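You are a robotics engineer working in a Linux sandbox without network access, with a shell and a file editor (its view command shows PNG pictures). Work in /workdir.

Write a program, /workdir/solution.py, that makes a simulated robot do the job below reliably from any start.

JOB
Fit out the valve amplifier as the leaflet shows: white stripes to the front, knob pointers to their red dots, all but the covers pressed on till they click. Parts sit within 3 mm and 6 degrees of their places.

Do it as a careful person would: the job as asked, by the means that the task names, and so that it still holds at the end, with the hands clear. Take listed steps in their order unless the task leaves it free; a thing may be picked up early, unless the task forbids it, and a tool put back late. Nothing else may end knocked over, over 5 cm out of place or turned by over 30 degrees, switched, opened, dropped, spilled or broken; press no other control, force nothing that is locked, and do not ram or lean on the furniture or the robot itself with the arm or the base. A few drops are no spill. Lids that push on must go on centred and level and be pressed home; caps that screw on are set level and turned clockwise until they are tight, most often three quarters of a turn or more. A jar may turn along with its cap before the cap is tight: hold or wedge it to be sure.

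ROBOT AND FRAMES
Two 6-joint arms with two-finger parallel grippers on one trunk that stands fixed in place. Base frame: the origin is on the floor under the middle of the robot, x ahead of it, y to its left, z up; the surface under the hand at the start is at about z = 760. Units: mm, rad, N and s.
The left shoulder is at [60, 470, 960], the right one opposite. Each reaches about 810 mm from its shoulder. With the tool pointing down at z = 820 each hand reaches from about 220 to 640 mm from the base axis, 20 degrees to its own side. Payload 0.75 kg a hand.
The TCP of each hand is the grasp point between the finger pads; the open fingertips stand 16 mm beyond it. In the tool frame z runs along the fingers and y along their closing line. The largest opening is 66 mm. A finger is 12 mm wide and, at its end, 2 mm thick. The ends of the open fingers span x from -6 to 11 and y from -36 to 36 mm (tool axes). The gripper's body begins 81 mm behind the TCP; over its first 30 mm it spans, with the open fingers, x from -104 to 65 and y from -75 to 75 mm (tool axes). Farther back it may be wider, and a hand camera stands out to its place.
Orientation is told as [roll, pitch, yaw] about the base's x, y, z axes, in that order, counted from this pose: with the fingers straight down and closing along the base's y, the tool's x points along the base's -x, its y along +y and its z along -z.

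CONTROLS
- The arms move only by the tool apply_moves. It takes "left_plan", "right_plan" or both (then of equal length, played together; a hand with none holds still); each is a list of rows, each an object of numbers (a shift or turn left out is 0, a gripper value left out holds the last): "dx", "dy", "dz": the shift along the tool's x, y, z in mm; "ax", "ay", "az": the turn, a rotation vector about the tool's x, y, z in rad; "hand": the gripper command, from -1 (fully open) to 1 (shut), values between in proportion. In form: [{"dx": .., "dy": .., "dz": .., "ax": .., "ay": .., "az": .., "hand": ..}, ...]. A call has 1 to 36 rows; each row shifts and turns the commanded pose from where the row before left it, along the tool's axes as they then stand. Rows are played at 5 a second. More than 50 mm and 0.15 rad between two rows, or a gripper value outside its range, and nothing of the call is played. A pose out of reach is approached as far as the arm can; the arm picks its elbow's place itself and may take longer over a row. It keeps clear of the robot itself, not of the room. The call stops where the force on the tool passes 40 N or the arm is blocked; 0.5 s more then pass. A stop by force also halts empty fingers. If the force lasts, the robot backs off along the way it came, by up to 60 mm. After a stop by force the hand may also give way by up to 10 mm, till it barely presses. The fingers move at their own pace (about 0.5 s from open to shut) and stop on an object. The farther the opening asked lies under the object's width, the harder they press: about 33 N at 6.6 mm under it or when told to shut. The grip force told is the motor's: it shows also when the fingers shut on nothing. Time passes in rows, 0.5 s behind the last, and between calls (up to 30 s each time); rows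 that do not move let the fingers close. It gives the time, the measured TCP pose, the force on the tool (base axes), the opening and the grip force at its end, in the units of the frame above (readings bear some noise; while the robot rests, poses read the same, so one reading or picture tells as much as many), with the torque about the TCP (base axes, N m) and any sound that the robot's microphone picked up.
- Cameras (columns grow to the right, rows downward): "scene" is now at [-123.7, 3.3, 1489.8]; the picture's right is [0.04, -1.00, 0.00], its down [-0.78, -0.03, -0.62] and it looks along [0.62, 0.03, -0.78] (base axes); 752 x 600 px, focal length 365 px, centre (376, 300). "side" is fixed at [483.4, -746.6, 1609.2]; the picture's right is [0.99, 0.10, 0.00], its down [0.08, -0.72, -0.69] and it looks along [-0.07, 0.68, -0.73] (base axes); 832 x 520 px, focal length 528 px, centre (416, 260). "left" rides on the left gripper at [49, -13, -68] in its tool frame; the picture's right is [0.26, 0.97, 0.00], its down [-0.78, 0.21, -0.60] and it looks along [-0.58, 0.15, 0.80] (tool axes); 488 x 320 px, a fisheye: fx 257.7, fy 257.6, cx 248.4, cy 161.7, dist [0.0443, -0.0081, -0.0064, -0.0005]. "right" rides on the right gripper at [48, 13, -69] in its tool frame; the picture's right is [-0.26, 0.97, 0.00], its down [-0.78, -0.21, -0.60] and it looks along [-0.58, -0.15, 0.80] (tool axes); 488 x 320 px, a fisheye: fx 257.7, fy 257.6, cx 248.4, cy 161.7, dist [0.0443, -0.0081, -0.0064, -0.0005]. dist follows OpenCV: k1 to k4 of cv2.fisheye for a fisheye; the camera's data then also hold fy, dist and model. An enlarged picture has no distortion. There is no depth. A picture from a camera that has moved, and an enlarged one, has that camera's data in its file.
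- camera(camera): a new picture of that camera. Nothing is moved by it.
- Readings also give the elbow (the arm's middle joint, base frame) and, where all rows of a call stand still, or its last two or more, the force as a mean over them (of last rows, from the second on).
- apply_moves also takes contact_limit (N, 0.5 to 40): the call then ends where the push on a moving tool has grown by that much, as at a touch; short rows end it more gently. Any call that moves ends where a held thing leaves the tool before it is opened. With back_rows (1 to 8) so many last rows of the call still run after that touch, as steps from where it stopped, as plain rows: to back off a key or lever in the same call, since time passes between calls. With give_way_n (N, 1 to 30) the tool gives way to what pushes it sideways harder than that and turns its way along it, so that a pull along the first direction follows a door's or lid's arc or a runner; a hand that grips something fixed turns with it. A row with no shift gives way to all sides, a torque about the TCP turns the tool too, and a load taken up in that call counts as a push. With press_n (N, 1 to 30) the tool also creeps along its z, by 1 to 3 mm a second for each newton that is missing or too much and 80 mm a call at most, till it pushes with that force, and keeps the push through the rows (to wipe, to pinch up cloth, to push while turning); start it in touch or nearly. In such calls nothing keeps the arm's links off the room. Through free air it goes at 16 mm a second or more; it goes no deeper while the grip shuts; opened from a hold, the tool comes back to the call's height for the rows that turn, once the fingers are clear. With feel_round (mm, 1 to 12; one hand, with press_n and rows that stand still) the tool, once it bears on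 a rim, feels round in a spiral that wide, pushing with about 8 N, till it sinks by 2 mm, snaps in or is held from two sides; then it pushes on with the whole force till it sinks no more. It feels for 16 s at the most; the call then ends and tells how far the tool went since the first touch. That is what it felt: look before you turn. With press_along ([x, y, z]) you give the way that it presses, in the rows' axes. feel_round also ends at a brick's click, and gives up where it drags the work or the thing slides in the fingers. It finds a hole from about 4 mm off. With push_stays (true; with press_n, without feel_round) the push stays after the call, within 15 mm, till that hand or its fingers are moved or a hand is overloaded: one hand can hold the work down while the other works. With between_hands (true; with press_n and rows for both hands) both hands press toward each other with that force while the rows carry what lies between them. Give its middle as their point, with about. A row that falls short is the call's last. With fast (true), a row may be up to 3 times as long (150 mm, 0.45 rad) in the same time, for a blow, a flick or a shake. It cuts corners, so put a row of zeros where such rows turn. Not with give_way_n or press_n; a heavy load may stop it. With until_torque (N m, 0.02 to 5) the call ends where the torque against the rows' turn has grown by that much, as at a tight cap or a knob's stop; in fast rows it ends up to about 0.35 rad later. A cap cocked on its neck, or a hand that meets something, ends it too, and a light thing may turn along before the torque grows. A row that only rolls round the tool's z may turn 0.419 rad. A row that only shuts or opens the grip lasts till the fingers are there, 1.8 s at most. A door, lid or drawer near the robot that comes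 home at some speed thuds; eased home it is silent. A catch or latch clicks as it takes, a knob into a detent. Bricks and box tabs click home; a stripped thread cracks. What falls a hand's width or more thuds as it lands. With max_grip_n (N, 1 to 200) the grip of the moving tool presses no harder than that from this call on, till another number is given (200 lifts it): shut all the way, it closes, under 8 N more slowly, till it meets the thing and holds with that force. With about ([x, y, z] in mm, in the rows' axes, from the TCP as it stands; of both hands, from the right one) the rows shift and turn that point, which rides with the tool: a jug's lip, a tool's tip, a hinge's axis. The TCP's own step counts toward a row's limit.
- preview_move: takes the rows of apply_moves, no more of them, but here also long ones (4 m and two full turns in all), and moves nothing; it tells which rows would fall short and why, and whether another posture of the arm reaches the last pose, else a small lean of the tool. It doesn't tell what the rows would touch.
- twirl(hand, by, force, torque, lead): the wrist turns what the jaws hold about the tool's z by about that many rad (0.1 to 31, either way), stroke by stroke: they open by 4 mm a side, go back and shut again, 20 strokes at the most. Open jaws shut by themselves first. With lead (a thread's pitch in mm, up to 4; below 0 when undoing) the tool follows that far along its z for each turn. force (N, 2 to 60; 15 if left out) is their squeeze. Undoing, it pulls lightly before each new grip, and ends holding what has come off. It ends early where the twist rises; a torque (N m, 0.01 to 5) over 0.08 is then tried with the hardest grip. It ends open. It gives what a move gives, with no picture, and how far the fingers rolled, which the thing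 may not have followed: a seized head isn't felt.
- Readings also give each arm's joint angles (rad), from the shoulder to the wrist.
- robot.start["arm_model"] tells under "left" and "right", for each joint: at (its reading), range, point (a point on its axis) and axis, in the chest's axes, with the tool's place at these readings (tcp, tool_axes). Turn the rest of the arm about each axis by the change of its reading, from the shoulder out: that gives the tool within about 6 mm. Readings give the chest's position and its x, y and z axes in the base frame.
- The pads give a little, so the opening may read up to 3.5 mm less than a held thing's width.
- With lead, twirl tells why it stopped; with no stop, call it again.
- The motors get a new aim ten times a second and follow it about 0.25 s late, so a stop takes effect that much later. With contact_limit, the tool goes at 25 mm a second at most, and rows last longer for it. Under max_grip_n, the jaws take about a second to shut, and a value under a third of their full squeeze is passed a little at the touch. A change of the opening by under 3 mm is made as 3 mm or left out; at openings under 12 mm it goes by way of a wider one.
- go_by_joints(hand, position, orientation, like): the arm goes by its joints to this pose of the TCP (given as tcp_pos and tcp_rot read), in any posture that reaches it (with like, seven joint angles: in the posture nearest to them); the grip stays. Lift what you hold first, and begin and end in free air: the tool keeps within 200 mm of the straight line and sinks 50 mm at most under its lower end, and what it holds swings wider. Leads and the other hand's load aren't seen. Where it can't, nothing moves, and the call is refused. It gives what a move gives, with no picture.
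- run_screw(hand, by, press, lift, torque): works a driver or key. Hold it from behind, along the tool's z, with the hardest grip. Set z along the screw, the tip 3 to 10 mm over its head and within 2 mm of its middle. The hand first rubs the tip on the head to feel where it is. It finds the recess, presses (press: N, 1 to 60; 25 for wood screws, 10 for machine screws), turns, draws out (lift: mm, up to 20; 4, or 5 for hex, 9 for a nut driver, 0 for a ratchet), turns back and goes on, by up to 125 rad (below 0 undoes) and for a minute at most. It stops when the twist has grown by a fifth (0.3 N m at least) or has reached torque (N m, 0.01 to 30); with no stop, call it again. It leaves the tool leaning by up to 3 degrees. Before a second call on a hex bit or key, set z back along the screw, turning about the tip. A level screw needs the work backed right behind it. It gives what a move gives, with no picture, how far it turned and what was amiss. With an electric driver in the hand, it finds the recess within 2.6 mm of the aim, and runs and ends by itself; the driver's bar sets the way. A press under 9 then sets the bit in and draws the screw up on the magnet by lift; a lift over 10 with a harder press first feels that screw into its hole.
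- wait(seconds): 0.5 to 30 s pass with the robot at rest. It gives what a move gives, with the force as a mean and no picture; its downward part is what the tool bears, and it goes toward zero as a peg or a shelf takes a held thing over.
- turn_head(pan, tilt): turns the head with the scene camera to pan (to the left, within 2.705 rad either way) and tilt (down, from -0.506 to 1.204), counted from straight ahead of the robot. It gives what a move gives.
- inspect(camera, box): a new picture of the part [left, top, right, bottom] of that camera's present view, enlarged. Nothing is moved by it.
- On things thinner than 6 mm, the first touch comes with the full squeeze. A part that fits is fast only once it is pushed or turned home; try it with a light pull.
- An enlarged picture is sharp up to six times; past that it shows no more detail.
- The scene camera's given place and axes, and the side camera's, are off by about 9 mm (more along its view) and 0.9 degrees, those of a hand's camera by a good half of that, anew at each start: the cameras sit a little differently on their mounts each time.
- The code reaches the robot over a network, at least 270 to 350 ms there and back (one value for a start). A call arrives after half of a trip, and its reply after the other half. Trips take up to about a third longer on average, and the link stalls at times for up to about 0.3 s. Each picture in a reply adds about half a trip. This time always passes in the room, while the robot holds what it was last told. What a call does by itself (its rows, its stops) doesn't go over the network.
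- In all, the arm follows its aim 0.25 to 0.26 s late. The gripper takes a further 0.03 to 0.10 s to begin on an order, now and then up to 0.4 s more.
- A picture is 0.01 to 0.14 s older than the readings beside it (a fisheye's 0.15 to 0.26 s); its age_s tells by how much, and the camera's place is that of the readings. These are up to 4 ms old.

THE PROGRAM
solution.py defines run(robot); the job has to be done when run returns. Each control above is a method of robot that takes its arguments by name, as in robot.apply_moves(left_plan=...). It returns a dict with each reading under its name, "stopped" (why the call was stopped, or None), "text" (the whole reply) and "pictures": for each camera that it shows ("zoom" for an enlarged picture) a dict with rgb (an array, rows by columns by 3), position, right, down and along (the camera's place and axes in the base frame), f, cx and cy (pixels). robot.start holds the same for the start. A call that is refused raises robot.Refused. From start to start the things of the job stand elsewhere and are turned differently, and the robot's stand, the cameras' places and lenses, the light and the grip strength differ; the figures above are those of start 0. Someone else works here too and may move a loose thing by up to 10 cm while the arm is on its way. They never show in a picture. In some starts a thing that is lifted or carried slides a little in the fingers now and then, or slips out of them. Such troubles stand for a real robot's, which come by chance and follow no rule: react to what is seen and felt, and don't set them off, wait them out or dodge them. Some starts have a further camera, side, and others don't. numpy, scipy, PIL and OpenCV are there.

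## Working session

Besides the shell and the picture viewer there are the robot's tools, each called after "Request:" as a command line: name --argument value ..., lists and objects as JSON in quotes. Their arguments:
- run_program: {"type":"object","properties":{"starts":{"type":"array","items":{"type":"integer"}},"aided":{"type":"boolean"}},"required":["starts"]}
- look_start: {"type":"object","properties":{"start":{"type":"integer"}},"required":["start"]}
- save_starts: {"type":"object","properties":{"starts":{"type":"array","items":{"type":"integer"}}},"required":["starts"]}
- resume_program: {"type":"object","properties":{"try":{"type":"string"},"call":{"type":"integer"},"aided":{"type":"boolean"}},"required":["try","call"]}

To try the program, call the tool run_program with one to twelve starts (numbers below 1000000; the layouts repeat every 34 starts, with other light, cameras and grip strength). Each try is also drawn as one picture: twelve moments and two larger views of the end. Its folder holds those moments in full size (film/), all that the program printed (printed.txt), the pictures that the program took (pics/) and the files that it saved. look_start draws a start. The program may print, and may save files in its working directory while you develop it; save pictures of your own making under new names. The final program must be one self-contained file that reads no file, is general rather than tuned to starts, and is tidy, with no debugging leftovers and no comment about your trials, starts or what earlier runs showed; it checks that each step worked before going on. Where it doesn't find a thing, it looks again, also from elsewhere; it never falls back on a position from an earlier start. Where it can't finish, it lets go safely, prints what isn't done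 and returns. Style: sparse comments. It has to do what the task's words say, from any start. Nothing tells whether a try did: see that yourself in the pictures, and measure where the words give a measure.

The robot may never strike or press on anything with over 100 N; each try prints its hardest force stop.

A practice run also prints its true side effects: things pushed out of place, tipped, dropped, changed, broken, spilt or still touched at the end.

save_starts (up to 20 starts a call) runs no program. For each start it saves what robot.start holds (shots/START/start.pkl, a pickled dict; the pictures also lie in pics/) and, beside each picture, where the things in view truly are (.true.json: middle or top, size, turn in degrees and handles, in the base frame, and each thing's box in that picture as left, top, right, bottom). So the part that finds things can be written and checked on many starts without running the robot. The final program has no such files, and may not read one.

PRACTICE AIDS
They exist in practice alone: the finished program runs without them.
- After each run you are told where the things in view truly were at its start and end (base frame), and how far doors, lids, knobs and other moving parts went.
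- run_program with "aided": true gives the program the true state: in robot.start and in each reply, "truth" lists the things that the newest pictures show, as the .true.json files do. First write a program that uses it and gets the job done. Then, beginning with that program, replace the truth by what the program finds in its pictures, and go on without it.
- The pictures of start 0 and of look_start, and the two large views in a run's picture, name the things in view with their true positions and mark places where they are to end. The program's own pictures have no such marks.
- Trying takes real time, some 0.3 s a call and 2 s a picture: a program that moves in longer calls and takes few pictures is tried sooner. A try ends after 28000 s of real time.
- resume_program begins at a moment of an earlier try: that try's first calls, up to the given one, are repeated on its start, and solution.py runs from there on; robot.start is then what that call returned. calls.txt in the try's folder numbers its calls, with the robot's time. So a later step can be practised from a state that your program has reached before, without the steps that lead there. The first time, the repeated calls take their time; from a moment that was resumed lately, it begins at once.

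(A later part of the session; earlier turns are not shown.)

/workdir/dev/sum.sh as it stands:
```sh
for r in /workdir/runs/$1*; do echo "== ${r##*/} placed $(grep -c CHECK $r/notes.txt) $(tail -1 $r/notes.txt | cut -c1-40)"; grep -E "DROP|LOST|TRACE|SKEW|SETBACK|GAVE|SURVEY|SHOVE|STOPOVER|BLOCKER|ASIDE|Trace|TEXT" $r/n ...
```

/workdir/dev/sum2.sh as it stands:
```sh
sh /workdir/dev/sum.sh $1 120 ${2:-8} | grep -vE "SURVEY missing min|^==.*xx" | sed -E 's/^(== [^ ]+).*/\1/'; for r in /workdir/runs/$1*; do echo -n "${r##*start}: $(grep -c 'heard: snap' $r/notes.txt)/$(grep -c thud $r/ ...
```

Request:
run_program --starts '[2060,2061,2062,2063,2064,2065,2066,2067,2068,2069]'

```text
start 2060: the program ran to its end; ended at 2543 s after 1537 calls; force stops 0; side effects: none; picture: runs/043_start2060/film.png
truly, at the start (base frame, mm): transformer cover middle [571.0, -213.0, 792.0], turned -91.0 degrees; transformer cover middle [570.0, -323.0, 792.0], turned -91.0 degrees; power valve middle [395.0, 379.0, 811.0], turned -89.0 degrees; power valve middle [492.0, 309.0, 811.0], turned -89.0 degrees; power valve middle [484.0, 276.0, 782.0], turned 80.0 degrees; power valve middle [587.0, 312.0, 811.0], turned -89.0 degrees; driver valve middle [399.0, 235.0, 799.0], turned -89.0 degrees; driver valve middle [490.0, 381.0, 799.0], turned -89.0 degrees; rectifier valve middle [589.0, 240.0, 817.0], turned -89.0 degrees; capacitor middle [435.0, 314.0, 783.0], turned -108.0 degrees; capacitor middle [522.0, 368.0, 783.0], turned 170.0 degrees; valve shield middle [481.0, -198.0, 802.0], turned -91.0 degrees; valve shield middle [489.0, -375.0, 786.0], turned 108.0 degrees; amplifier knob middle [403.0, -196.0, 776.0], turned 144.0 degrees; amplifier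 knob middle [386.0, -267.0, 776.0], turned -91.0 degrees; amplifier knob middle [385.0, -337.0, 776.0], turned -91.0 degrees
truly, at the end (base frame, mm): transformer cover middle [547.0, 128.0, 828.0], turned 180.0 degrees; transformer cover middle [547.0, -77.0, 828.0], turned -90.0 degrees; power valve middle [480.0, 118.0, 847.0], turned -90.0 degrees; power valve middle [480.0, 56.0, 847.0], turned -91.0 degrees; power valve middle [480.0, -68.0, 847.0], turned -90.0 degrees; power valve middle [480.0, -6.0, 847.0], turned -90.0 degrees; driver valve middle [416.0, -28.0, 835.0], turned -89.0 degrees; driver valve middle [416.0, 78.0, 835.0], turned -89.0 degrees; rectifier valve middle [547.0, 25.0, 853.0], turned -89.0 degrees; capacitor middle [547.0, -22.0, 837.0], turned -90.0 degrees; capacitor middle [547.0, 72.0, 837.0], turned -90.0 degrees; valve shield middle [416.0, -28.0, 838.0], turned 31.0 degrees; valve shield middle [416.0, 78.0, 838.0], turned -90.0 degrees; amplifier knob middle [414.0, 133.0, 816.0], turned -91.0 degrees; amplifier knob middle [414.0, -83.0, 816.0], turned -88.0 degrees; amplifier knob middle [414.0, 25.0, 816.0], turned -89.0 degrees

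start 2061: the program ran to its end; ended at 2300 s after 1416 calls; force stops 0; side effects: none; picture: runs/043_start2061/film.png
truly, at the start (base frame, mm): transformer cover middle [584.0, -255.0, 792.0], turned -169.0 degrees; transformer cover middle [573.0, -379.0, 792.0], turned -96.0 degrees; power valve middle [410.0, 323.0, 811.0], turned -89.0 degrees; power valve middle [506.0, 253.0, 811.0], turned -89.0 degrees; power valve middle [508.0, 181.0, 811.0], turned -89.0 degrees; power valve middle [601.0, 255.0, 811.0], turned -89.0 degrees; driver valve middle [413.0, 179.0, 799.0], turned -89.0 degrees; driver valve middle [505.0, 325.0, 799.0], turned -89.0 degrees; rectifier valve middle [603.0, 183.0, 817.0], turned -89.0 degrees; capacitor middle [393.0, 224.0, 783.0], turned 152.0 degrees; capacitor middle [551.0, 326.0, 783.0], turned -64.0 degrees; valve shield middle [481.0, -224.0, 786.0], turned 22.0 degrees; valve shield middle [482.0, -429.0, 786.0], turned -71.0 degrees; amplifier knob middle [384.0, -243.0, 776.0], turned 45.0 degrees; amplifier knob middle [394.0, -307.0, 776.0], turned -96.0 degrees; amplifier knob middle [388.0, -377.0, 776.0], turned -96.0 degrees
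truly, at the end (base frame, mm): transformer cover middle [546.0, -128.0, 828.0], turned -90.0 degrees; transformer cover middle [547.0, 78.0, 828.0], turned 0.0 degrees; power valve middle [480.0, 6.0, 847.0], turned -91.0 degrees; power valve middle [480.0, 68.0, 847.0], turned -91.0 degrees; power valve middle [479.0, -118.0, 847.0], turned -92.0 degrees; power valve middle [479.0, -56.0, 847.0], turned -89.0 degrees; driver valve middle [416.0, 29.0, 835.0], turned -89.0 degrees; driver valve middle [415.0, -77.0, 835.0], turned -90.0 degrees; rectifier valve middle [547.0, -25.0, 853.0], turned -90.0 degrees; capacitor middle [547.0, 22.0, 837.0], turned -90.0 degrees; capacitor middle [546.0, -72.0, 837.0], turned -90.0 degrees; valve shield middle [416.0, 29.0, 838.0], turned -64.0 degrees; valve shield middle [415.0, -77.0, 838.0], turned -90.0 degrees; amplifier knob middle [414.0, -24.0, 816.0], turned -91.0 degrees; amplifier knob middle [414.0, 84.0, 816.0], turned -91.0 degrees; amplifier knob middle [413.0, -132.0, 816.0], turned -91.0 degrees

start 2062: the program ran to its end; ended at 2026 s after 1295 calls; force stops 0; side effects: none; picture: runs/043_start2062/film.png
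truly, at the start (base frame, mm): transformer cover middle [566.0, -159.0, 792.0], turned -89.0 degrees; transformer cover middle [552.0, -264.0, 792.0], turned -108.0 degrees; power valve middle [407.0, 454.0, 811.0], turned -101.0 degrees; power valve middle [486.0, 365.0, 811.0], turned -101.0 degrees; power valve middle [472.0, 294.0, 811.0], turned -101.0 degrees; power valve middle [579.0, 346.0, 811.0], turned -101.0 degrees; driver valve middle [379.0, 313.0, 799.0], turned -101.0 degrees; driver valve middle [500.0, 435.0, 799.0], turned -101.0 degrees; rectifier valve middle [565.0, 275.0, 817.0], turned -101.0 degrees; capacitor middle [546.0, 411.0, 783.0], turned -170.0 degrees; capacitor middle [593.0, 417.0, 801.0], turned -101.0 degrees; valve shield middle [452.0, -116.0, 786.0], turned -117.0 degrees; valve shield middle [479.0, -226.0, 786.0], turned 118.0 degrees; amplifier knob middle [377.0, -170.0, 776.0], turned 76.0 degrees; amplifier knob middle [381.0, -217.0, 776.0], turned -89.0 degrees; amplifier knob middle [382.0, -287.0, 776.0], turned -89.0 degrees
truly, at the end (base frame, mm): transformer cover middle [546.0, 179.0, 828.0], turned 0.0 degrees; transformer cover middle [546.0, -28.0, 828.0], turned -89.0 degrees; power valve middle [480.0, -18.0, 847.0], turned -90.0 degrees; power valve middle [480.0, 106.0, 847.0], turned -89.0 degrees; power valve middle [480.0, 168.0, 847.0], turned -90.0 degrees; power valve middle [480.0, 44.0, 847.0], turned -90.0 degrees; driver valve middle [416.0, 128.0, 835.0], turned -90.0 degrees; driver valve middle [416.0, 22.0, 835.0], turned -90.0 degrees; rectifier valve middle [547.0, 75.0, 853.0], turned -90.0 degrees; capacitor middle [547.0, 28.0, 837.0], turned -90.0 degrees; capacitor middle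 [547.0, 122.0, 837.0], turned -90.0 degrees; valve shield middle [416.0, 22.0, 838.0], turned -1.0 degrees; valve shield middle [416.0, 128.0, 838.0], turned -177.0 degrees; amplifier knob middle [414.0, 183.0, 816.0], turned -90.0 degrees; amplifier knob middle [414.0, -33.0, 816.0], turned -89.0 degrees; amplifier knob middle [414.0, 75.0, 816.0], turned -92.0 degrees

start 2063: the program ran to its end; ended at 2333 s after 1408 calls; force stops 0; side effects: none; picture: runs/043_start2063/film.png
truly, at the start (base frame, mm): transformer cover middle [576.0, -261.0, 792.0], turned -90.0 degrees; transformer cover middle [577.0, -371.0, 792.0], turned -90.0 degrees; power valve middle [398.0, 294.0, 782.0], turned -61.0 degrees; power valve middle [478.0, 255.0, 811.0], turned -85.0 degrees; power valve middle [483.0, 183.0, 811.0], turned -85.0 degrees; power valve middle [572.0, 263.0, 811.0], turned -85.0 degrees; driver valve middle [389.0, 176.0, 799.0], turned -85.0 degrees; driver valve middle [472.0, 327.0, 799.0], turned -85.0 degrees; rectifier valve middle [559.0, 189.0, 817.0], turned -62.0 degrees; capacitor middle [383.0, 247.0, 801.0], turned -85.0 degrees; capacitor middle [509.0, 341.0, 783.0], turned 152.0 degrees; valve shield middle [506.0, -221.0, 786.0], turned 49.0 degrees; valve shield middle [509.0, -396.0, 786.0], turned -168.0 degrees; amplifier knob middle [406.0, -264.0, 776.0], turned -129.0 degrees; amplifier knob middle [392.0, -317.0, 776.0], turned -90.0 degrees; amplifier knob middle [395.0, -406.0, 776.0], turned 79.0 degrees
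truly, at the end (base frame, mm): transformer cover middle [546.0, -128.0, 828.0], turned -90.0 degrees; transformer cover middle [547.0, 79.0, 828.0], turned 90.0 degrees; power valve middle [480.0, -118.0, 847.0], turned -91.0 degrees; power valve middle [480.0, -56.0, 847.0], turned -90.0 degrees; power valve middle [479.0, 68.0, 847.0], turned -90.0 degrees; power valve middle [480.0, 6.0, 847.0], turned -90.0 degrees; driver valve middle [416.0, 28.0, 835.0], turned -91.0 degrees; driver valve middle [416.0, -78.0, 835.0], turned -90.0 degrees; rectifier valve middle [547.0, -25.0, 853.0], turned -90.0 degrees; capacitor middle [547.0, 22.0, 837.0], turned -90.0 degrees; capacitor middle [547.0, -72.0, 837.0], turned -90.0 degrees; valve shield middle [416.0, -78.0, 838.0], turned -90.0 degrees; valve shield middle [416.0, 28.0, 838.0], turned 180.0 degrees; amplifier knob middle [414.0, -133.0, 816.0], turned -87.0 degrees; amplifier knob middle [414.0, -25.0, 816.0], turned -89.0 degrees; amplifier knob middle [413.0, 83.0, 816.0], turned -91.0 degrees

start 2064: the program ran to its end; ended at 1913 s after 1206 calls; force stops 0; side effects: none; picture: runs/043_start2064/film.png
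truly, at the start (base frame, mm): transformer cover middle [487.0, -179.0, 792.0], turned -92.0 degrees; transformer cover middle [483.0, -289.0, 792.0], turned -92.0 degrees; power valve middle [291.0, 411.0, 811.0], turned -86.0 degrees; power valve middle [391.0, 346.0, 811.0], turned -86.0 degrees; power valve middle [396.0, 274.0, 811.0], turned -86.0 degrees; power valve middle [486.0, 353.0, 811.0], turned -86.0 degrees; driver valve middle [301.0, 268.0, 799.0], turned -86.0 degrees; driver valve middle [386.0, 418.0, 799.0], turned -86.0 degrees; rectifier valve middle [491.0, 281.0, 817.0], turned -86.0 degrees; capacitor middle [343.0, 342.0, 783.0], turned -120.0 degrees; capacitor middle [480.0, 425.0, 801.0], turned -86.0 degrees; valve shield middle [417.0, -137.0, 786.0], turned 28.0 degrees; valve shield middle [413.0, -246.0, 786.0], turned 158.0 degrees; amplifier knob middle [303.0, -157.0, 776.0], turned -92.0 degrees; amplifier knob middle [314.0, -219.0, 776.0], turned -153.0 degrees; amplifier knob middle [298.0, -297.0, 776.0], turned -92.0 degrees
truly, at the end (base frame, mm): transformer cover middle [447.0, 177.0, 828.0], turned 0.0 degrees; transformer cover middle [446.0, -28.0, 828.0], turned 90.0 degrees; power valve middle [380.0, 168.0, 847.0], turned -90.0 degrees; power valve middle [380.0, -18.0, 847.0], turned -90.0 degrees; power valve middle [380.0, 44.0, 847.0], turned -90.0 degrees; power valve middle [380.0, 106.0, 847.0], turned -89.0 degrees; driver valve middle [316.0, 22.0, 835.0], turned -90.0 degrees; driver valve middle [316.0, 128.0, 835.0], turned -90.0 degrees; rectifier valve middle [447.0, 75.0, 853.0], turned -91.0 degrees; capacitor middle [447.0, 122.0, 837.0], turned -90.0 degrees; capacitor middle [447.0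, 28.0, 837.0], turned -90.0 degrees; valve shield middle [316.0, 128.0, 838.0], turned -105.0 degrees; valve shield middle [316.0, 22.0, 838.0], turned -118.0 degrees; amplifier knob middle [314.0, 183.0, 816.0], turned -89.0 degrees; amplifier knob middle [314.0, 75.0, 816.0], turned -90.0 degrees; amplifier knob middle [314.0, -33.0, 816.0], turned -90.0 degrees

start 2065: the program ran to its end; ended at 2278 s after 1378 calls; force stops 0; side effects: none; picture: runs/043_start2065/film.png
truly, at the start (base frame, mm): transformer cover middle [482.0, -202.0, 792.0], turned -92.0 degrees; transformer cover middle [482.0, -329.0, 792.0], turned -62.0 degrees; power valve middle [303.0, 353.0, 782.0], turned 119.0 degrees; power valve middle [380.0, 305.0, 811.0], turned -90.0 degrees; power valve middle [380.0, 233.0, 811.0], turned -90.0 degrees; power valve middle [475.0, 305.0, 811.0], turned -90.0 degrees; driver valve middle [285.0, 233.0, 799.0], turned -90.0 degrees; driver valve middle [380.0, 377.0, 799.0], turned -90.0 degrees; rectifier valve middle [498.0, 177.0, 778.0], turned -93.0 degrees; capacitor middle [326.0, 288.0, 783.0], turned 130.0 degrees; capacitor middle [502.0, 398.0, 783.0], turned -153.0 degrees; valve shield middle [419.0, -204.0, 786.0], turned -94.0 degrees; valve shield middle [387.0, -324.0, 802.0], turned -92.0 degrees; amplifier knob middle [311.0, -200.0, 776.0], turned -15.0 degrees; amplifier knob middle [295.0, -250.0, 776.0], turned -92.0 degrees; amplifier knob middle [292.0, -320.0, 776.0], turned -92.0 degrees
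truly, at the end (base frame, mm): transformer cover middle [447.0, 128.0, 828.0], turned 0.0 degrees; transformer cover middle [446.0, -79.0, 828.0], turned 180.0 degrees; power valve middle [380.0, 118.0, 847.0], turned -89.0 degrees; power valve middle [380.0, -6.0, 847.0], turned -89.0 degrees; power valve middle [380.0, 56.0, 847.0], turned -90.0 degrees; power valve middle [380.0, -68.0, 847.0], turned -89.0 degrees; driver valve middle [316.0, 78.0, 835.0], turned -89.0 degrees; driver valve middle [316.0, -28.0, 835.0], turned -90.0 degrees; rectifier valve middle [447.0, 25.0, 853.0], turned -90.0 degrees; capacitor middle [447.0, -22.0, 837.0], turned -90.0 degrees; capacitor middle [447.0, 72.0, 837.0], turned -89.0 degrees; valve shield middle [316.0, -28.0, 838.0], turned -70.0 degrees; valve shield middle [316.0, 78.0, 838.0], turned 27.0 degrees; amplifier knob middle [314.0, 25.0, 816.0], turned -91.0 degrees; amplifier knob middle [314.0, 133.0, 816.0], turned -92.0 degrees; amplifier knob middle [314.0, -83.0, 816.0], turned -89.0 degrees

start 2066: the program ran to its end; ended at 2024 s after 1276 calls; force stops 0; side effects: none; picture: runs/043_start2066/film.png
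truly, at the start (base frame, mm): transformer cover middle [470.0, -255.0, 792.0], turned -90.0 degrees; transformer cover middle [470.0, -365.0, 792.0], turned -90.0 degrees; power valve middle [288.0, 278.0, 782.0], turned -95.0 degrees; power valve middle [392.0, 252.0, 811.0], turned -86.0 degrees; power valve middle [397.0, 180.0, 811.0], turned -86.0 degrees; power valve middle [487.0, 259.0, 811.0], turned -86.0 degrees; driver valve middle [303.0, 174.0, 799.0], turned -86.0 degrees; driver valve middle [387.0, 324.0, 799.0], turned -86.0 degrees; rectifier valve middle [492.0, 187.0, 817.0], turned -86.0 degrees; capacitor middle [298.0, 246.0, 801.0], turned -86.0 degrees; capacitor middle [442.0, 236.0, 783.0], turned -3.0 degrees; valve shield middle [342.0, -203.0, 786.0], turned -152.0 degrees; valve shield middle [375.0, -406.0, 786.0], turned 40.0 degrees; amplifier knob middle [285.0, -240.0, 776.0], turned -90.0 degrees; amplifier knob middle [266.0, -311.0, 776.0], turned 18.0 degrees; amplifier knob middle [285.0, -380.0, 776.0], turned -90.0 degrees
truly, at the end (base frame, mm): transformer cover middle [447.0, -129.0, 828.0], turned -90.0 degrees; transformer cover middle [448.0, 79.0, 828.0], turned -90.0 degrees; power valve middle [380.0, -118.0, 847.0], turned -91.0 degrees; power valve middle [380.0, 6.0, 847.0], turned -89.0 degrees; power valve middle [380.0, -56.0, 847.0], turned -90.0 degrees; power valve middle [380.0, 68.0, 847.0], turned -90.0 degrees; driver valve middle [316.0, -78.0, 835.0], turned -90.0 degrees; driver valve middle [316.0, 28.0, 835.0], turned -90.0 degrees; rectifier valve middle [447.0, -25.0, 853.0], turned -90.0 degrees; capacitor middle [447.0, -72.0, 837.0], turned -89.0 degrees; capacitor middle [447.0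, 22.0, 837.0], turned -90.0 degrees; valve shield middle [316.0, 28.0, 838.0], turned -75.0 degrees; valve shield middle [316.0, -78.0, 838.0], turned -120.0 degrees; amplifier knob middle [314.0, -25.0, 816.0], turned -92.0 degrees; amplifier knob middle [314.0, -133.0, 816.0], turned -88.0 degrees; amplifier knob middle [314.0, 83.0, 816.0], turned -89.0 degrees

start 2067: the program ran to its end; ended at 2300 s after 1389 calls; force stops 0; side effects: none; picture: runs/043_start2067/film.png
truly, at the start (base frame, mm): transformer cover middle [522.0, -101.0, 792.0], turned -93.0 degrees; transformer cover middle [504.0, -229.0, 792.0], turned 132.0 degrees; power valve middle [347.0, 465.0, 811.0], turned -87.0 degrees; power valve middle [445.0, 398.0, 811.0], turned -87.0 degrees; power valve middle [448.0, 326.0, 811.0], turned -87.0 degrees; power valve middle [540.0, 402.0, 811.0], turned -87.0 degrees; driver valve middle [354.0, 321.0, 799.0], turned -87.0 degrees; driver valve middle [442.0, 470.0, 799.0], turned -87.0 degrees; rectifier valve middle [543.0, 331.0, 817.0], turned -87.0 degrees; capacitor middle [394.0, 485.0, 783.0], turned -78.0 degrees; capacitor middle [489.0, 479.0, 783.0], turned -51.0 degrees; valve shield middle [401.0, -102.0, 786.0], turned -16.0 degrees; valve shield middle [411.0, -249.0, 786.0], turned 29.0 degrees; amplifier knob middle [338.0, -78.0, 776.0], turned -93.0 degrees; amplifier knob middle [335.0, -148.0, 776.0], turned -93.0 degrees; amplifier knob middle [332.0, -218.0, 776.0], turned -93.0 degrees
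truly, at the end (base frame, mm): transformer cover middle [496.0, 22.0, 828.0], turned -90.0 degrees; transformer cover middle [496.0, 229.0, 828.0], turned -90.0 degrees; power valve middle [430.0, 32.0, 847.0], turned -89.0 degrees; power valve middle [430.0, 156.0, 847.0], turned -90.0 degrees; power valve middle [430.0, 94.0, 847.0], turned -90.0 degrees; power valve middle [430.0, 218.0, 847.0], turned -90.0 degrees; driver valve middle [366.0, 178.0, 835.0], turned -90.0 degrees; driver valve middle [366.0, 72.0, 835.0], turned -90.0 degrees; rectifier valve middle [497.0, 125.0, 853.0], turned -91.0 degrees; capacitor middle [497.0, 78.0, 837.0], turned -90.0 degrees; capacitor middle [497.0, 172.0, 837.0], turned -88.0 degrees; valve shield middle [366.0, 178.0, 838.0], turned -93.0 degrees; valve shield middle [366.0, 72.0, 838.0], turned -121.0 degrees; amplifier knob middle [364.0, 233.0, 816.0], turned -92.0 degrees; amplifier knob middle [364.0, 17.0, 816.0], turned -92.0 degrees; amplifier knob middle [364.0, 125.0, 816.0], turned -90.0 degrees

start 2068: the program ran to its end; ended at 2187 s after 1328 calls; force stops 0; side effects: none; picture: runs/043_start2068/film.png
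truly, at the start (base frame, mm): transformer cover middle [474.0, -96.0, 792.0], turned -5.0 degrees; transformer cover middle [472.0, -191.0, 792.0], turned -82.0 degrees; power valve middle [289.0, 474.0, 811.0], turned -87.0 degrees; power valve middle [387.0, 406.0, 811.0], turned -87.0 degrees; power valve middle [391.0, 335.0, 811.0], turned -87.0 degrees; power valve middle [482.0, 411.0, 811.0], turned -87.0 degrees; driver valve middle [296.0, 330.0, 799.0], turned -87.0 degrees; driver valve middle [384.0, 478.0, 799.0], turned -87.0 degrees; rectifier valve middle [486.0, 339.0, 817.0], turned -87.0 degrees; capacitor middle [331.0, 404.0, 783.0], turned -108.0 degrees; capacitor middle [436.0, 402.0, 783.0], turned 179.0 degrees; valve shield middle [273.0, -46.0, 786.0], turned 129.0 degrees; valve shield middle [373.0, -185.0, 786.0], turned 38.0 degrees; amplifier knob middle [292.0, -104.0, 776.0], turned 161.0 degrees; amplifier knob middle [281.0, -163.0, 776.0], turned -82.0 degrees; amplifier knob middle [291.0, -232.0, 776.0], turned -82.0 degrees
truly, at the end (base frame, mm): transformer cover middle [447.0, 23.0, 828.0], turned 0.0 degrees; transformer cover middle [447.0, 228.0, 828.0], turned 179.0 degrees; power valve middle [380.0, 218.0, 847.0], turned -89.0 degrees; power valve middle [380.0, 156.0, 847.0], turned -91.0 degrees; power valve middle [380.0, 94.0, 847.0], turned -90.0 degrees; power valve middle [380.0, 32.0, 847.0], turned -90.0 degrees; driver valve middle [316.0, 178.0, 835.0], turned -90.0 degrees; driver valve middle [316.0, 72.0, 835.0], turned -90.0 degrees; rectifier valve middle [447.0, 125.0, 853.0], turned -90.0 degrees; capacitor middle [447.0, 172.0, 837.0], turned -90.0 degrees; capacitor middle [447.0,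 78.0, 837.0], turned -90.0 degrees; valve shield middle [316.0, 72.0, 838.0], turned -153.0 degrees; valve shield middle [316.0, 178.0, 838.0], turned -137.0 degrees; amplifier knob middle [314.0, 125.0, 816.0], turned -91.0 degrees; amplifier knob middle [314.0, 233.0, 816.0], turned -89.0 degrees; amplifier knob middle [314.0, 17.0, 816.0], turned -90.0 degrees

start 2069: the program ran to its end; ended at 2292 s after 1431 calls; force stops 0; side effects: none; picture: runs/043_start2069/film.png
truly, at the start (base frame, mm): transformer cover middle [579.0, -124.0, 792.0], turned -93.0 degrees; transformer cover middle [563.0, -239.0, 792.0], turned -86.0 degrees; power valve middle [383.0, 481.0, 811.0], turned -93.0 degrees; power valve middle [475.0, 405.0, 811.0], turned -93.0 degrees; power valve middle [471.0, 333.0, 811.0], turned -93.0 degrees; power valve middle [570.0, 400.0, 811.0], turned -93.0 degrees; driver valve middle [376.0, 337.0, 799.0], turned -93.0 degrees; driver valve middle [507.0, 469.0, 783.0], turned 10.0 degrees; rectifier valve middle [566.0, 328.0, 817.0], turned -93.0 degrees; capacitor middle [541.0, 470.0, 783.0], turned -3.0 degrees; capacitor middle [600.0, 453.0, 783.0], turned 115.0 degrees; valve shield middle [492.0, -73.0, 786.0], turned -66.0 degrees; valve shield middle [466.0, -170.0, 786.0], turned -34.0 degrees; amplifier knob middle [395.0, -100.0, 776.0], turned -93.0 degrees; amplifier knob middle [392.0, -169.0, 776.0], turned -93.0 degrees; amplifier knob middle [389.0, -215.0, 776.0], turned 28.0 degrees
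truly, at the end (base frame, mm): transformer cover middle [547.0, 228.0, 828.0], turned 0.0 degrees; transformer cover middle [547.0, 22.0, 828.0], turned 1.0 degrees; power valve middle [480.0, 156.0, 847.0], turned -90.0 degrees; power valve middle [480.0, 218.0, 847.0], turned -89.0 degrees; power valve middle [480.0, 94.0, 847.0], turned -90.0 degrees; power valve middle [480.0, 32.0, 847.0], turned -89.0 degrees; driver valve middle [416.0, 72.0, 835.0], turned -90.0 degrees; driver valve middle [416.0, 178.0, 835.0], turned -90.0 degrees; rectifier valve middle [547.0, 125.0, 853.0], turned -90.0 degrees; capacitor middle [547.0, 172.0, 837.0], turned -91.0 degrees; capacitor middle [547.0, 78.0, 837.0], turned -91.0 degrees; valve shield middle [416.0, 178.0, 838.0], turned -150.0 degrees; valve shield middle [416.0, 72.0, 838.0], turned -105.0 degrees; amplifier knob middle [414.0, 233.0, 816.0], turned -90.0 degrees; amplifier knob middle [414.0, 125.0, 816.0], turned -92.0 degrees; amplifier knob middle [414.0, 17.0, 816.0], turned -88.0 degrees
```

```bash
cd /workdir && sh dev/sum2.sh 043 | cut -c1-220 | head -120
```

```text
== 043_start2060
[253|53] SETBACK transformer cover the part is no longer there
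[299|55] TRACE [ 114. -240. 15.] missing transformer cover last capacitor [ 39.8 343. 23.2] 0.36
[340|58] TRACE [ 26. -288. 15.] missing last transformer cover [ 33.1 -285.1 32.2] 0.61
[845|94] BLOCKER driver valve [ 8.4 355.6 40.4]
[888|98] ASIDE driver valve [-84.9 281.2 9.7] 11
[1876|140] STOPOVER 13.44 inf [-132. 0. 0.]
[2073|147] STOPOVER 14.2 20.13 [-132. 0. 0.]
== 043_start2061
[287|48] ASIDE valve shield [ 4. -339.3 7.4] 0
[436|51] SETBACK transformer cover the part is no longer there
[486|55] TRACE [ 50. -280. 15.] missing last transformer cover [ 51.7 -278. 32. ] 0.6
[1625|101] STOPOVER 14.26 31.96 [-132. 0. 0.]
== 043_start2062
[1263|92] STOPOVER 11.71 inf [-132. -100. 0.]
[1445|98] STOPOVER 10.44 30.34 [-132. -100. 0.]
== 043_start2063
[1572|102] STOPOVER 11.52 inf [-132. 0. 0.]
[2019|111] SETBACK valve shield the part is no longer there
[2071|114] TRACE [ 90. -360. 15.] missing last valve shield [ 115.8 -344.2 27.7] 0.39
== 043_start2064
== 043_start2065
[1512|107] STOPOVER 16.52 33.86 [-132. -100. 0.]
[1735|113] SETBACK amplifier knob the part is no longer there
[1779|117] TRACE [ -86. -344. 15.] missing last amplifier knob [ -35.2 -307.7 18.4] 0.32
== 043_start2066
[472|81] BLOCKER power valve [107.5 283.8 52. ]
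[510|83] ASIDE power valve [101.8 355.3 9.1] 11
== 043_start2067
[651|65] TEXT appl stopped in row 6 (left hand): the held thing left the tool; the commanded pose is now the measured on
[652|65] SETBACK capacitor the part slipped out
[665|66] TRACE [234. 720. 15.] missing capacitor last driver valve [ 11. 344.7 39.8] 0.34
[701|68] TRACE [ 98. 344. 15.] missing capacitor last driver valve [ 11. 344.7 39.8] 0.34
[1759|117] STOPOVER 12.37 34.52 [-132. -100. 0.]
== 043_start2068
[306|58] ASIDE valve shield [ -37.2 -207.2 76.1] 0
== 043_start2069
[714|96] SHOVE capacitor [ 60.5 346.6 23.5] [ 1.7 15.9 -0. ] 30.23 [ 0.1 -0.1 -1. ] [-0.6 -0.8 0. ] [-7.7 -0.9 1.8]
[1549|128] SETBACK driver valve the part sits in the hand otherwise than planned
[1763|134] STOPOVER 12.9 inf [-132. -100. 0.]
2060: 14/0/0 2061: 14/0/0 2062: 14/0/0 2063: 14/0/0 2064: 14/0/0 2065: 14/0/0 2066: 14/0/0 2067: 14/0/0 2068: 14/0/0 2069: 14/0/0 (snaps/thuds/pops)
```

```bash
cd /workdir && cat final.sh && ls && wc -l src/*.py && grep -c '#dbg' src/*.py
```

```text
cd /workdir; cat src/*.py | grep -v '#dbg' > solution.py && python3 -c "import solution"
b.sh
dev
final.sh
pics
runs
shots
solution.py
src
start0
sv
v
   229 src/a_base.py
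   164 src/b_arm.py
   240 src/c_parts.py
   175 src/d_vision.py
   254 src/e_search.py
   475 src/f_plan.py
   219 src/g_rig.py
   694 src/h_job.py
  2450 total
src/a_base.py:0
src/b_arm.py:0
src/c_parts.py:0
src/d_vision.py:0
src/e_search.py:1
src/f_plan.py:0
src/g_rig.py:5
src/h_job.py:25
```

```bash
cd /workdir && sh final.sh && wc solution.py && grep -n -i -E "dbg|debug|note\(|truth|open\(|pickle|imwrite|print\(|TODO|start[0-9]|trial" solution.py; sed -n 1,400p solution.py
```

```text
  2419  14416 117622 solution.py
1969:            trial = count >= 5 and count % 2
1970:            if trial:
1972:            if self.track_tray(arm, foot) < 3 and trial and arm.force[2] > -7.5 or not self.holding(arm, arm.part.kind):
2410:        print(f"Nothing is fitted: {setback}.")
2418:        print(f"Stopped at the {setback}. Not fitted: {', '.join(slot.kind.name for slot in SLOTS if slot not in job.done)}.")
"""Fits out the valve amplifier.

Poses are 4x4 matrices in the amplifier's frame: the origin lies on the table under the
middle of the chassis, x points to its back, y to its left and z up. Units are mm and rad.
"""
from collections import namedtuple
from contextlib import suppress
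from copy import copy
from functools import cached_property, lru_cache, partial
from itertools import combinations

import cv2
import numpy as np
from scipy import ndimage
from scipy.optimize import least_squares
from scipy.spatial.transform import Rotation

PI = np.pi
X, Y, Z = np.eye(3)


# ---------------------------------------------------------------- geometry

def norm(v):
    return np.sqrt((v * v).sum(-1))


def unit(v):
    return v / (norm(v)[..., None] + 1e-12)


def wrap(angle):
    return (angle + PI) % (2 * PI) - PI


def shift(x=0.0, y=0.0, z=0.0):
    p = np.stack(np.broadcast_arrays(x, y, z), -1)
    T = np.zeros(p.shape[:-1] + (4, 4)) + np.eye(4)
    T[..., :3, 3] = p
    return T


def turn(axis, angle):
    i, j = (axis + 1) % 3, (axis + 2) % 3
    T = np.zeros(np.shape(angle) + (4, 4)) + np.eye(4)
    T[..., i, i] = T[..., j, j] = np.cos(angle)
    T[..., j, i] = np.sin(angle)
    T[..., i, j] = -T[..., j, i]
    return T


def frame(R, p):
    T = shift(*p)
    T[:3, :3] = R
    return T


def inverse(T):
    out = np.zeros_like(T)
    out[..., :3, :3] = np.swapaxes(T[..., :3, :3], -1, -2)
    out[..., :3, 3:] = -out[..., :3, :3] @ T[..., :3, 3:]
    out[..., 3, 3] = 1
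    return out


def apply(T, points):
    if T.ndim == 2:
        return np.asarray(points) @ T[:3, :3].T + T[:3, 3]
    return points @ np.swapaxes(T[..., :3, :3], -1, -2) + T[..., None, :3, 3]


def nudge(x):
    """A small motion, given as three shifts (mm) and three turns (hundredths of a rad)."""
    return frame(Rotation.from_rotvec(np.asarray(x[3:6]) / 100).as_matrix(), x[:3])


def nudge_of(T):
    return np.r_[T[:3, 3], Rotation.from_matrix(T[:3, :3]).as_rotvec() * 100]


def plane_grid(centre, half, step):
    nx, ny = (int(round(h / step)) for h in np.broadcast_to(half, 2))
    x, y = np.meshgrid(np.arange(-nx, nx + 1), np.arange(-ny, ny + 1), indexing="ij")
    return np.stack([x, y, 0 * x], -1) * step + centre


def circle(angles):
    return np.stack([np.cos(angles), np.sin(angles), 0 * angles], -1)


# ---------------------------------------------------------------- cameras

class View:
    """One picture with the pose of its camera."""

    def __init__(self, picture):
        self.rgb = np.ascontiguousarray(picture["rgb"])
        self.green = np.float32(self.rgb[..., 1])
        u, _, v = np.linalg.svd(np.column_stack([picture[k] for k in ("right", "down", "along")]))
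        self.told = frame(u @ v, picture["position"])
        self.pose = self.told
        self.focal = np.array([picture["f"], picture.get("fy", picture["f"])])
        self.centre = np.array([picture["cx"], picture["cy"]]) - 0.5
        self.dist = picture.get("dist")
        self.size = np.array(self.rgb.shape[1::-1])
        self.robot = []
        self.slack = 1.0
        self.changed = None

    @cached_property
    def edges(self):
        """The structure tensor of the picture: xx - yy, 2 xy and xx + yy."""
        smooth = cv2.GaussianBlur(np.log(np.float32(self.rgb) + 25), (0, 0), 0.7)
        dx, dy = (cv2.Sobel(smooth, -1, *order, scale=0.125) for order in ((1, 0), (0, 1)))
        xx, yy, xy = (dx * dx).sum(2), (dy * dy).sum(2), (dx * dy).sum(2)
        return np.dstack([xx - yy, 2 * xy, xx + yy])

    def stretch(self, angle):
        return np.polyval([*self.dist[::-1], 1], np.minimum(angle, 1.4) ** 2)

    def pixel(self, local):
        if self.dist is None:
            return local[..., :2] / np.maximum(local[..., 2:], 1e-3) * self.focal + self.centre
        radius = norm(local[..., :2]) + 1e-9
        angle = np.arctan2(radius, local[..., 2])
        return local[..., :2] * (angle * self.stretch(angle) / radius)[..., None] * self.focal + self.centre

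    def project(self, points):
        return self.pixel(apply(inverse(self.pose), points))

    def inside(self, uv, border=2):
        return ((uv > border) & (uv < self.size - 1 - border)).all(-1)

    def sample(self, image, points):
        return lookup(image, self.project(points), cv2.INTER_CUBIC)


def lookup(image, uv, method=cv2.INTER_LINEAR):
    flat = np.clip(uv, -9, 9999).astype(np.float32).reshape(-1, 2)
    block = np.pad(flat, ((0, -len(flat) % 256), (0, 0))).reshape(-1, 256, 2)
    values = cv2.remap(image, block, None, method)
    return values.reshape(-1, *image.shape[2:])[:len(flat)].reshape(uv.shape[:-1] + image.shape[2:])


# ---------------------------------------------------------------- the chassis

DECK_Z = 45.0
SOCKET_Z = 58.0
MAT_Z = 8.0
SOCKETS = np.array([[x, y, SOCKET_Z] for x, ys in ((67, (47, 0, -47)), (0, (93, 31, -31, -93)),
                                                   (-64, (53, -53))) for y in ys])
PIN_HOLES = 8.73 * circle(PI / 8 + np.arange(8) * PI / 4)
RED_DOTS = np.array([[-46.5, y, DECK_Z - 0.1] for y in (108, 0, -108)])


def socket_candidates(view, centre, half):
    step = 0.7
    grid = plane_grid(0, 10.6, step)
    holes = np.clip((norm(grid[:, :, None] - PIN_HOLES).min(2) - 1.5) / 1.5 + 0.5, 0, 1)
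    template = holes * (0.35 + 0.65 * np.clip((norm(grid) - 4.2) / 1.5 + 0.5, 0, 1))
    area = plane_grid(centre, half, step)
    score = cv2.matchTemplate(view.sample(view.green, area), template.astype(np.float32),
                              cv2.TM_CCOEFF_NORMED)
    i, j = np.nonzero((score == ndimage.maximum_filter(score, 21)) & (score > 0.5))
    best = np.argsort(-score[i, j])[:25]
    return area[i[best] + len(grid) // 2, j[best] + len(grid) // 2]


def match_sockets(found, slack):
    """Pairs sockets with found spots by the best similarity transform."""
    spots, model = found[:, :2] @ [1, 1j], SOCKETS[:, :2] @ [1, 1j]
    pairs = np.argwhere(abs(model[:, None] - spots) < slack)
    best, result = 2.2, None
    for i, a in pairs:
        for j, b in pairs[pairs[:, 0] > i]:
            scale = (spots[a] - spots[b]) / (model[i] - model[j])
            if abs(abs(scale) - 1) > 0.2 or abs(np.angle(scale)) > 0.6:
                continue
            gap = abs((model[:, None] - model[i]) * scale + spots[a] - spots)
            score = np.clip(1 - gap.min(1) / 12, 0, 1).sum() - abs(model[i] - spots[a]) / slack / 2
            if score > best:
                near = gap.min(1) < 9
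                best, result = score, (SOCKETS[near], found[gap.argmin(1)[near]])
    return result


def find_dot(view, point, radius, search):
    step = 0.25
    template = np.clip((norm(plane_grid(0, radius + 1.1, step)) - radius) / 0.9 + 0.5, 0, 1)
    patch = view.sample(view.green, plane_grid(point, radius + 1.1 + search, step))
    score = cv2.matchTemplate(patch, template.astype(np.float32), cv2.TM_CCOEFF_NORMED)
    i, j = np.unravel_index(score.argmax(), score.shape)
    last = len(score) - 1
    if score[i, j] < 0.8 or not (0 < i < last and 0 < j < last):
        return None
    fine = [(a - c) / 2 / min(a - 2 * b + c, -1e-9) for a, b, c in (score[i - 1:i + 2, j], score[i, j - 1:j + 2])]
    return view.project(point + step * np.array([i + fine[0] - last / 2, j + fine[1] - last / 2, 0]))


def resect(view, points, pixels):
    start = view.pose

    def misfit(x):
        return np.r_[(view.pixel(apply(inverse(start @ nudge(x)), points)) - pixels).ravel(), 0.01 * x]

    fit = least_squares(misfit, np.zeros(6), loss="soft_l1", f_scale=0.5)
    view.pose = start @ nudge(fit.x)
    return np.median(abs(fit.fun))


def locate_camera(view):
    """Corrects view.pose from the marks on the chassis; returns the marks and their pixels."""
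    match = match_sockets(socket_candidates(view, SOCKET_Z * Z, (130, 160)), 45)
    if match is None:
        return None
    resect(view, match[0], view.project(match[1]))
    for search in (2, 1):
        marks = []
        for socket in SOCKETS:
            holes = [(p, uv) for p in socket + PIN_HOLES if (uv := find_dot(view, p, 1.5, search)) is not None]
            marks += holes if len(holes) >= 6 else []
        marks += [(p, uv) for p in RED_DOTS if (uv := find_dot(view, p, 2.3, 2)) is not None]
        if len(marks) < 22:
            return None
        points, pixels = map(np.array, zip(*marks))
        error = resect(view, points, pixels)
    return (points, pixels) if error < 0.4 else None


# ---------------------------------------------------------------- the arms

UPPER_ARM = shift(59.55, 0, 300)
FOREARM = 300.0
WRIST_TO_TCP = 199.7
JOINT_LOW = np.array([-2.9, -1.6, 0.48, -2.9, 0.25, -2.95])
JOINT_HIGH = np.array([2.9, 1.17, 2.75, 2.9, 2.1, 2.95])
TOOL_DOWN = np.diag([-1.0, 1, -1])
FULL_OPENING = 66.0
ROLLS = np.array([True, False, False, True, False, True])
# Link, weight (N) and centre of mass.
WEIGHTS = ((1, 7.8, (42, 0, 210)), (2, 7.2, (0, 0, 190)), (4, 1.1, (0, 0, 45)), (5, 5.9, (-25, 0, 110)))
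# By joint, in mrad or mrad per N m.
DROOP = np.array([0, 3.7, -1, 0, 0, 0])
SAG = np.array([5, 2.8, 2.3, 11, 5, 14])
FRICTION = np.array([3.2, 9.3, 5, 3.6, 4.1, 4.3])
LOAD_FRICTION = np.array([0, 1.55, 1.05, 0, 0, 0])
CREEP = np.array([0.6, 0.4, 1, 1, 1, 1]) / 1000
JITTER = np.array([0.7, 0.7, 0.7, 0.25, 0.25, 0.25])


class Arm:
    """Kinematics of one arm. Joint angles are those that the motors read."""

    def __init__(self, name, start):
        self.name = name
        self.side = 1 if name == "left" else -1
        chest = frame(np.array(start["chest axes"]).T, start["chest position"])
        self.shoulder = chest @ shift(*start["arm_model"][name]["point"][1])
        self.base = self.shoulder
        self.offsets = np.zeros(6)
        self.read(start)
        self.lens = View(start["pictures"][name])
        self.mount = inverse(self.told) @ self.lens.told
        self.heading = np.zeros(6)
        self.restart(self.links(self.q)[-1])
        self.part = self.hold = None

    def read(self, reply):
        R = Rotation.from_euler("xyz", reply[self.name + "_tcp_rot"]).as_matrix() @ TOOL_DOWN
        self.told = frame(R, reply[self.name + "_tcp_pos"])
        self.q = self.solve(inverse(self.shoulder) @ self.told)
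        self.width = reply[self.name + "_width"]
        self.force = np.array(reply[self.name + "_contact_force"])

    def links(self, q):
        """The frames of the six joints and of the tool, from the shoulder."""
        s = -self.side
        waist = turn(2, s * q[..., 0])
        upper = waist @ turn(1, q[..., 1])
        elbow = upper @ UPPER_ARM @ turn(1, q[..., 2])
        forearm = elbow @ shift(z=FOREARM) @ turn(2, s * q[..., 3])
        wrist = forearm @ turn(1, q[..., 4])
        roll = wrist @ turn(2, s * q[..., 5])
        return waist, upper, elbow, forearm, wrist, roll, roll @ shift(z=WRIST_TO_TCP)

    def solve(self, T):
        s = -self.side
        wrist = T[..., :3, 3] - WRIST_TO_TCP * T[..., :3, 2]
        upper, crank = norm(UPPER_ARM[:3, 3]), np.arctan2(UPPER_ARM[0, 3], UPPER_ARM[2, 3])
        waist = np.arctan2(wrist[..., 1], wrist[..., 0])
        bend = np.arccos(np.clip((norm(wrist) ** 2 - upper ** 2 - FOREARM ** 2) / (2 * upper * FOREARM), -1, 0.975))
        lean = (np.arctan2(norm(wrist[..., :2]), wrist[..., 2])
                - np.arctan2(FOREARM * np.sin(bend), upper + FOREARM * np.cos(bend)))
        M = turn(1, -lean - bend) @ turn(2, -waist) @ T
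        return np.stack([s * waist, lean - crank, bend + crank, s * np.arctan2(M[..., 1, 2], M[..., 0, 2]),
                         np.arccos(np.clip(M[..., 2, 2], -1, 1)), s * np.arctan2(M[..., 2, 1], -M[..., 2, 0])], -1)

    def pose_at(self, q):
        return self.base @ self.links(q + self.offsets)[-1]

    def joints_for(self, pose):
        return self.solve(inverse(self.base) @ pose) - self.offsets

    @property
    def pose(self):
        return self.pose_at(self.q)

    def jacobian(self, q, point):
        """How each joint moves a point (given from the shoulder) and turns the tool, as a nudge per rad."""
        links = np.array(self.links(q)[:6])
        axes = np.where(ROLLS[:, None], -self.side * links[:, :3, 2], links[:, :3, 1])
        return np.c_[np.cross(axes, point - links[:, :3, 3]), 100 * axes].T

    def lag(self, q, load=0):
        """How far weight, friction and a further load (N m) leave the joints from their aims."""
        links = self.links(q + 0.001 * np.eye(7, 6))
        energy = sum(weight * links[k][:, 2] @ [*centre, 1] for k, weight, centre in WEIGHTS)
        load = load + energy[6] - energy[:6]
        return (DROOP + SAG * load - self.heading * (FRICTION + LOAD_FRICTION * abs(load))) / 1000

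    def restart(self, command):
        """The robot has set its commanded pose anew, to about this one."""
        spread = self.jacobian(self.q, np.zeros(3)) * 0.004
        self.command, self.doubt = command, spread @ spread.T

    def track_command(self):
        """A Kalman update of the commanded pose from where a free move has ended."""
        moving = abs(self.heading) == 1
        effect = np.linalg.inv(self.jacobian(self.q, np.zeros(3)))[moving]
        jitter = (np.linalg.inv(self.jacobian(self.q, self.command[:3, 3])) * JITTER)[moving]
        surprise = (self.q - self.aim - self.lag(self.q))[moving]
        if norm((self.jacobian(self.q, self.command[:3, 3])[:3, moving] @ surprise)) > 4:
            self.restart(self.command)
        weight = np.linalg.inv(effect @ self.doubt @ effect.T + jitter @ jitter.T + 1e-6 * np.eye(len(surprise)))
        gain = self.doubt @ effect.T @ weight
        self.command = nudge(gain @ surprise) @ self.command
        self.doubt = self.doubt - gain @ effect @ self.doubt + np.diag(0.03 * JITTER) ** 2

    def load_from(self, q, point, force):
        """The joint torques from a force on this point of the tool."""
        return force @ self.base[:3, :3] @ self.jacobian(q, apply(self.links(q)[-1], point))[:3] / 1000

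    @property
    def aim(self):
        return self.solve(self.command)

    def rows(self, aims):
        """Turns joint aims into rows of apply_moves, rounded as the robot rounds them."""
        rows = []
        for aim in aims:
            parts = 2
            while parts > 1:
                way = nudge_of(inverse(self.command) @ self.links(aim)[-1])
                parts = int(max(norm(way[:3]) / 49, norm(way[3:]) / 14.7)) + 1
                step = (way / parts).round(1)
                self.command = self.command @ nudge(step)
                rows.append(dict(zip(("dx", "dy", "dz", "ax", "ay", "az"), (step / [1, 1, 1, 100, 100, 100]).tolist())))
        return rows

    def aims_along(self, path):
        aims = []
        for q, step in zip(path, np.diff(np.r_[[self.q], path], axis=0)):
            self.heading = np.clip(step / CREEP, -1, 1) if step.any() else self.heading
            aims.append(q - self.lag(q))
        return aims


def joint_margin(q):
    return np.minimum(q - JOINT_LOW, JOINT_HIGH - q).min(-1)


def calibrate(arm, sightings, base, mount):
    """Fits the arm's base, joint offsets and camera mount to its sightings of the chassis."""
    spread = np.r_[30, 30, 2, 0.6, 0.6, 5, 2, 2, 8, 5, 8, 5, 5, 6, 1, 1, 1]
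    joints = np.array([s[0] for s in sightings])

    def adopt(x):
        arm.base = base @ nudge(x[:6])
        arm.offsets = np.r_[0, x[6:11]] / 100
        arm.mount = mount @ nudge(x[11:])

    def misfit(x):
        adopt(x)
        cameras = inverse(arm.pose_at(joints) @ arm.mount)
        errors = [(view.pixel(apply(camera, points)) - pixels).ravel() * 7 / np.sqrt(len(points))
                  for camera, (_, view, points, pixels) in zip(cameras, sightings)]
        return np.concatenate(errors + [x / spread])

    fit = least_squares(misfit, np.zeros(len(spread)), loss="soft_l1")
    adopt(fit.x)
    return np.sqrt(2 * fit.cost / len(sightings))


# ---------------------------------------------------------------- solids

class Solid:
    """An upright box with rounded vertical edges; without flat sides it is a cylinder."""

    def __init__(self, pose, low, high, radius=0.0, half=(0, 0)):
        self.pose = pose @ shift(z=(low + high) / 2)
```

```bash
cd /workdir && grep -n '#dbg' src/*.py | cut -c1-200
```

```text
src/e_search.py:249:        parts[-1].score = best.score  #dbg
src/g_rig.py:66:            self.note_servo(arm, path)  #dbg
src/g_rig.py:85:        self.say("settled", _, apply(arm.pose, point) - apply(pose, point))  #dbg
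src/g_rig.py:126:        view.camera = name  #dbg
src/g_rig.py:130:        self.note_view(view, picture)  #dbg
src/g_rig.py:182:        self.say("cal", len(sightings), calibrate(arm, sightings, base, mount))  #dbg
src/h_job.py:43:        self.note_still(part, fit)  #dbg
src/h_job.py:73:                self.note_trace(spot, views)  #dbg
src/h_job.py:85:        self.note_survey(views)  #dbg
src/h_job.py:95:        self.say("tray", fit.share, fit.count, nudge_of(inverse(tray.pose) @ fit.pose), lift, arm.force)  #dbg
src/h_job.py:111:        self.note_fit(part, sighting.fit, views)  #dbg
src/h_job.py:117:        self.say("study", sighting.score, part.keyed, part.closed_end)  #dbg
src/h_job.py:136:        self.note_fit(part, fit, views)  #dbg
src/h_job.py:206:        self.say("pick", purpose, nudge_of(inverse(tool) @ arm.pose), arm.force)  #dbg
src/h_job.py:211:        self.say("width", arm.width)  #dbg
src/h_job.py:231:            self.say("wobble", count, (arm.pose - start)[:3, 3], arm.width)  #dbg
src/h_job.py:257:        self.say("SHOVE", part.kind.name, part.centre, way, gone, tool[:3, 2], tool[:3, 1], arm.force)  #dbg
src/h_job.py:288:        self.say("meet", nudge_of(inverse(tool) @ taker.pose))  #dbg
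src/h_job.py:292:        self.say("widths", giver.width, taker.width)  #dbg
src/h_job.py:326:            self.say("probe", attempt, nudge_of(inverse(shift(z=slot.entry) @ slot.pose) @ arm.pose @ arm.hold), arm.force)  #dbg
src/h_job.py:338:        self.say("down", nudge_of(inverse(slot.pose) @ arm.pose @ arm.hold), arm.force)  #dbg
src/h_job.py:350:            self.note_press(arm, force, start)  #dbg
src/h_job.py:405:        self.say("TWIST", arm.name, np.degrees(angle))  #dbg
src/h_job.py:414:        self.say("ASIDE", arm.part.kind.name, slot.pose[:3, 3], slot.entry)  #dbg
src/h_job.py:503:            self.say("BLOCKER", blocker.kind.name, blocker.centre)  #dbg
src/h_job.py:546:                self.note_plan(part, plan)  #dbg
src/h_job.py:565:                    self.say("STOPOVER", cost, plan.cost, spot.pose[:3, 3])  #dbg
src/h_job.py:570:            self.note_plan(part, plan)  #dbg
src/h_job.py:595:            self.say("CHECK", part.kind.name, marked, self.clicked, offset, np.degrees(error))  #dbg
src/h_job.py:649:                self.say("SETBACK", slot.kind.name, trouble)  #dbg
src/h_job.py:668:            self.say("FINAL", part.kind.name, gone, (part.pose - slot.pose)[:3, 3], np.degrees(yaw_error(part, slot)), part.pose[2, 3] - height)  #dbg
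```

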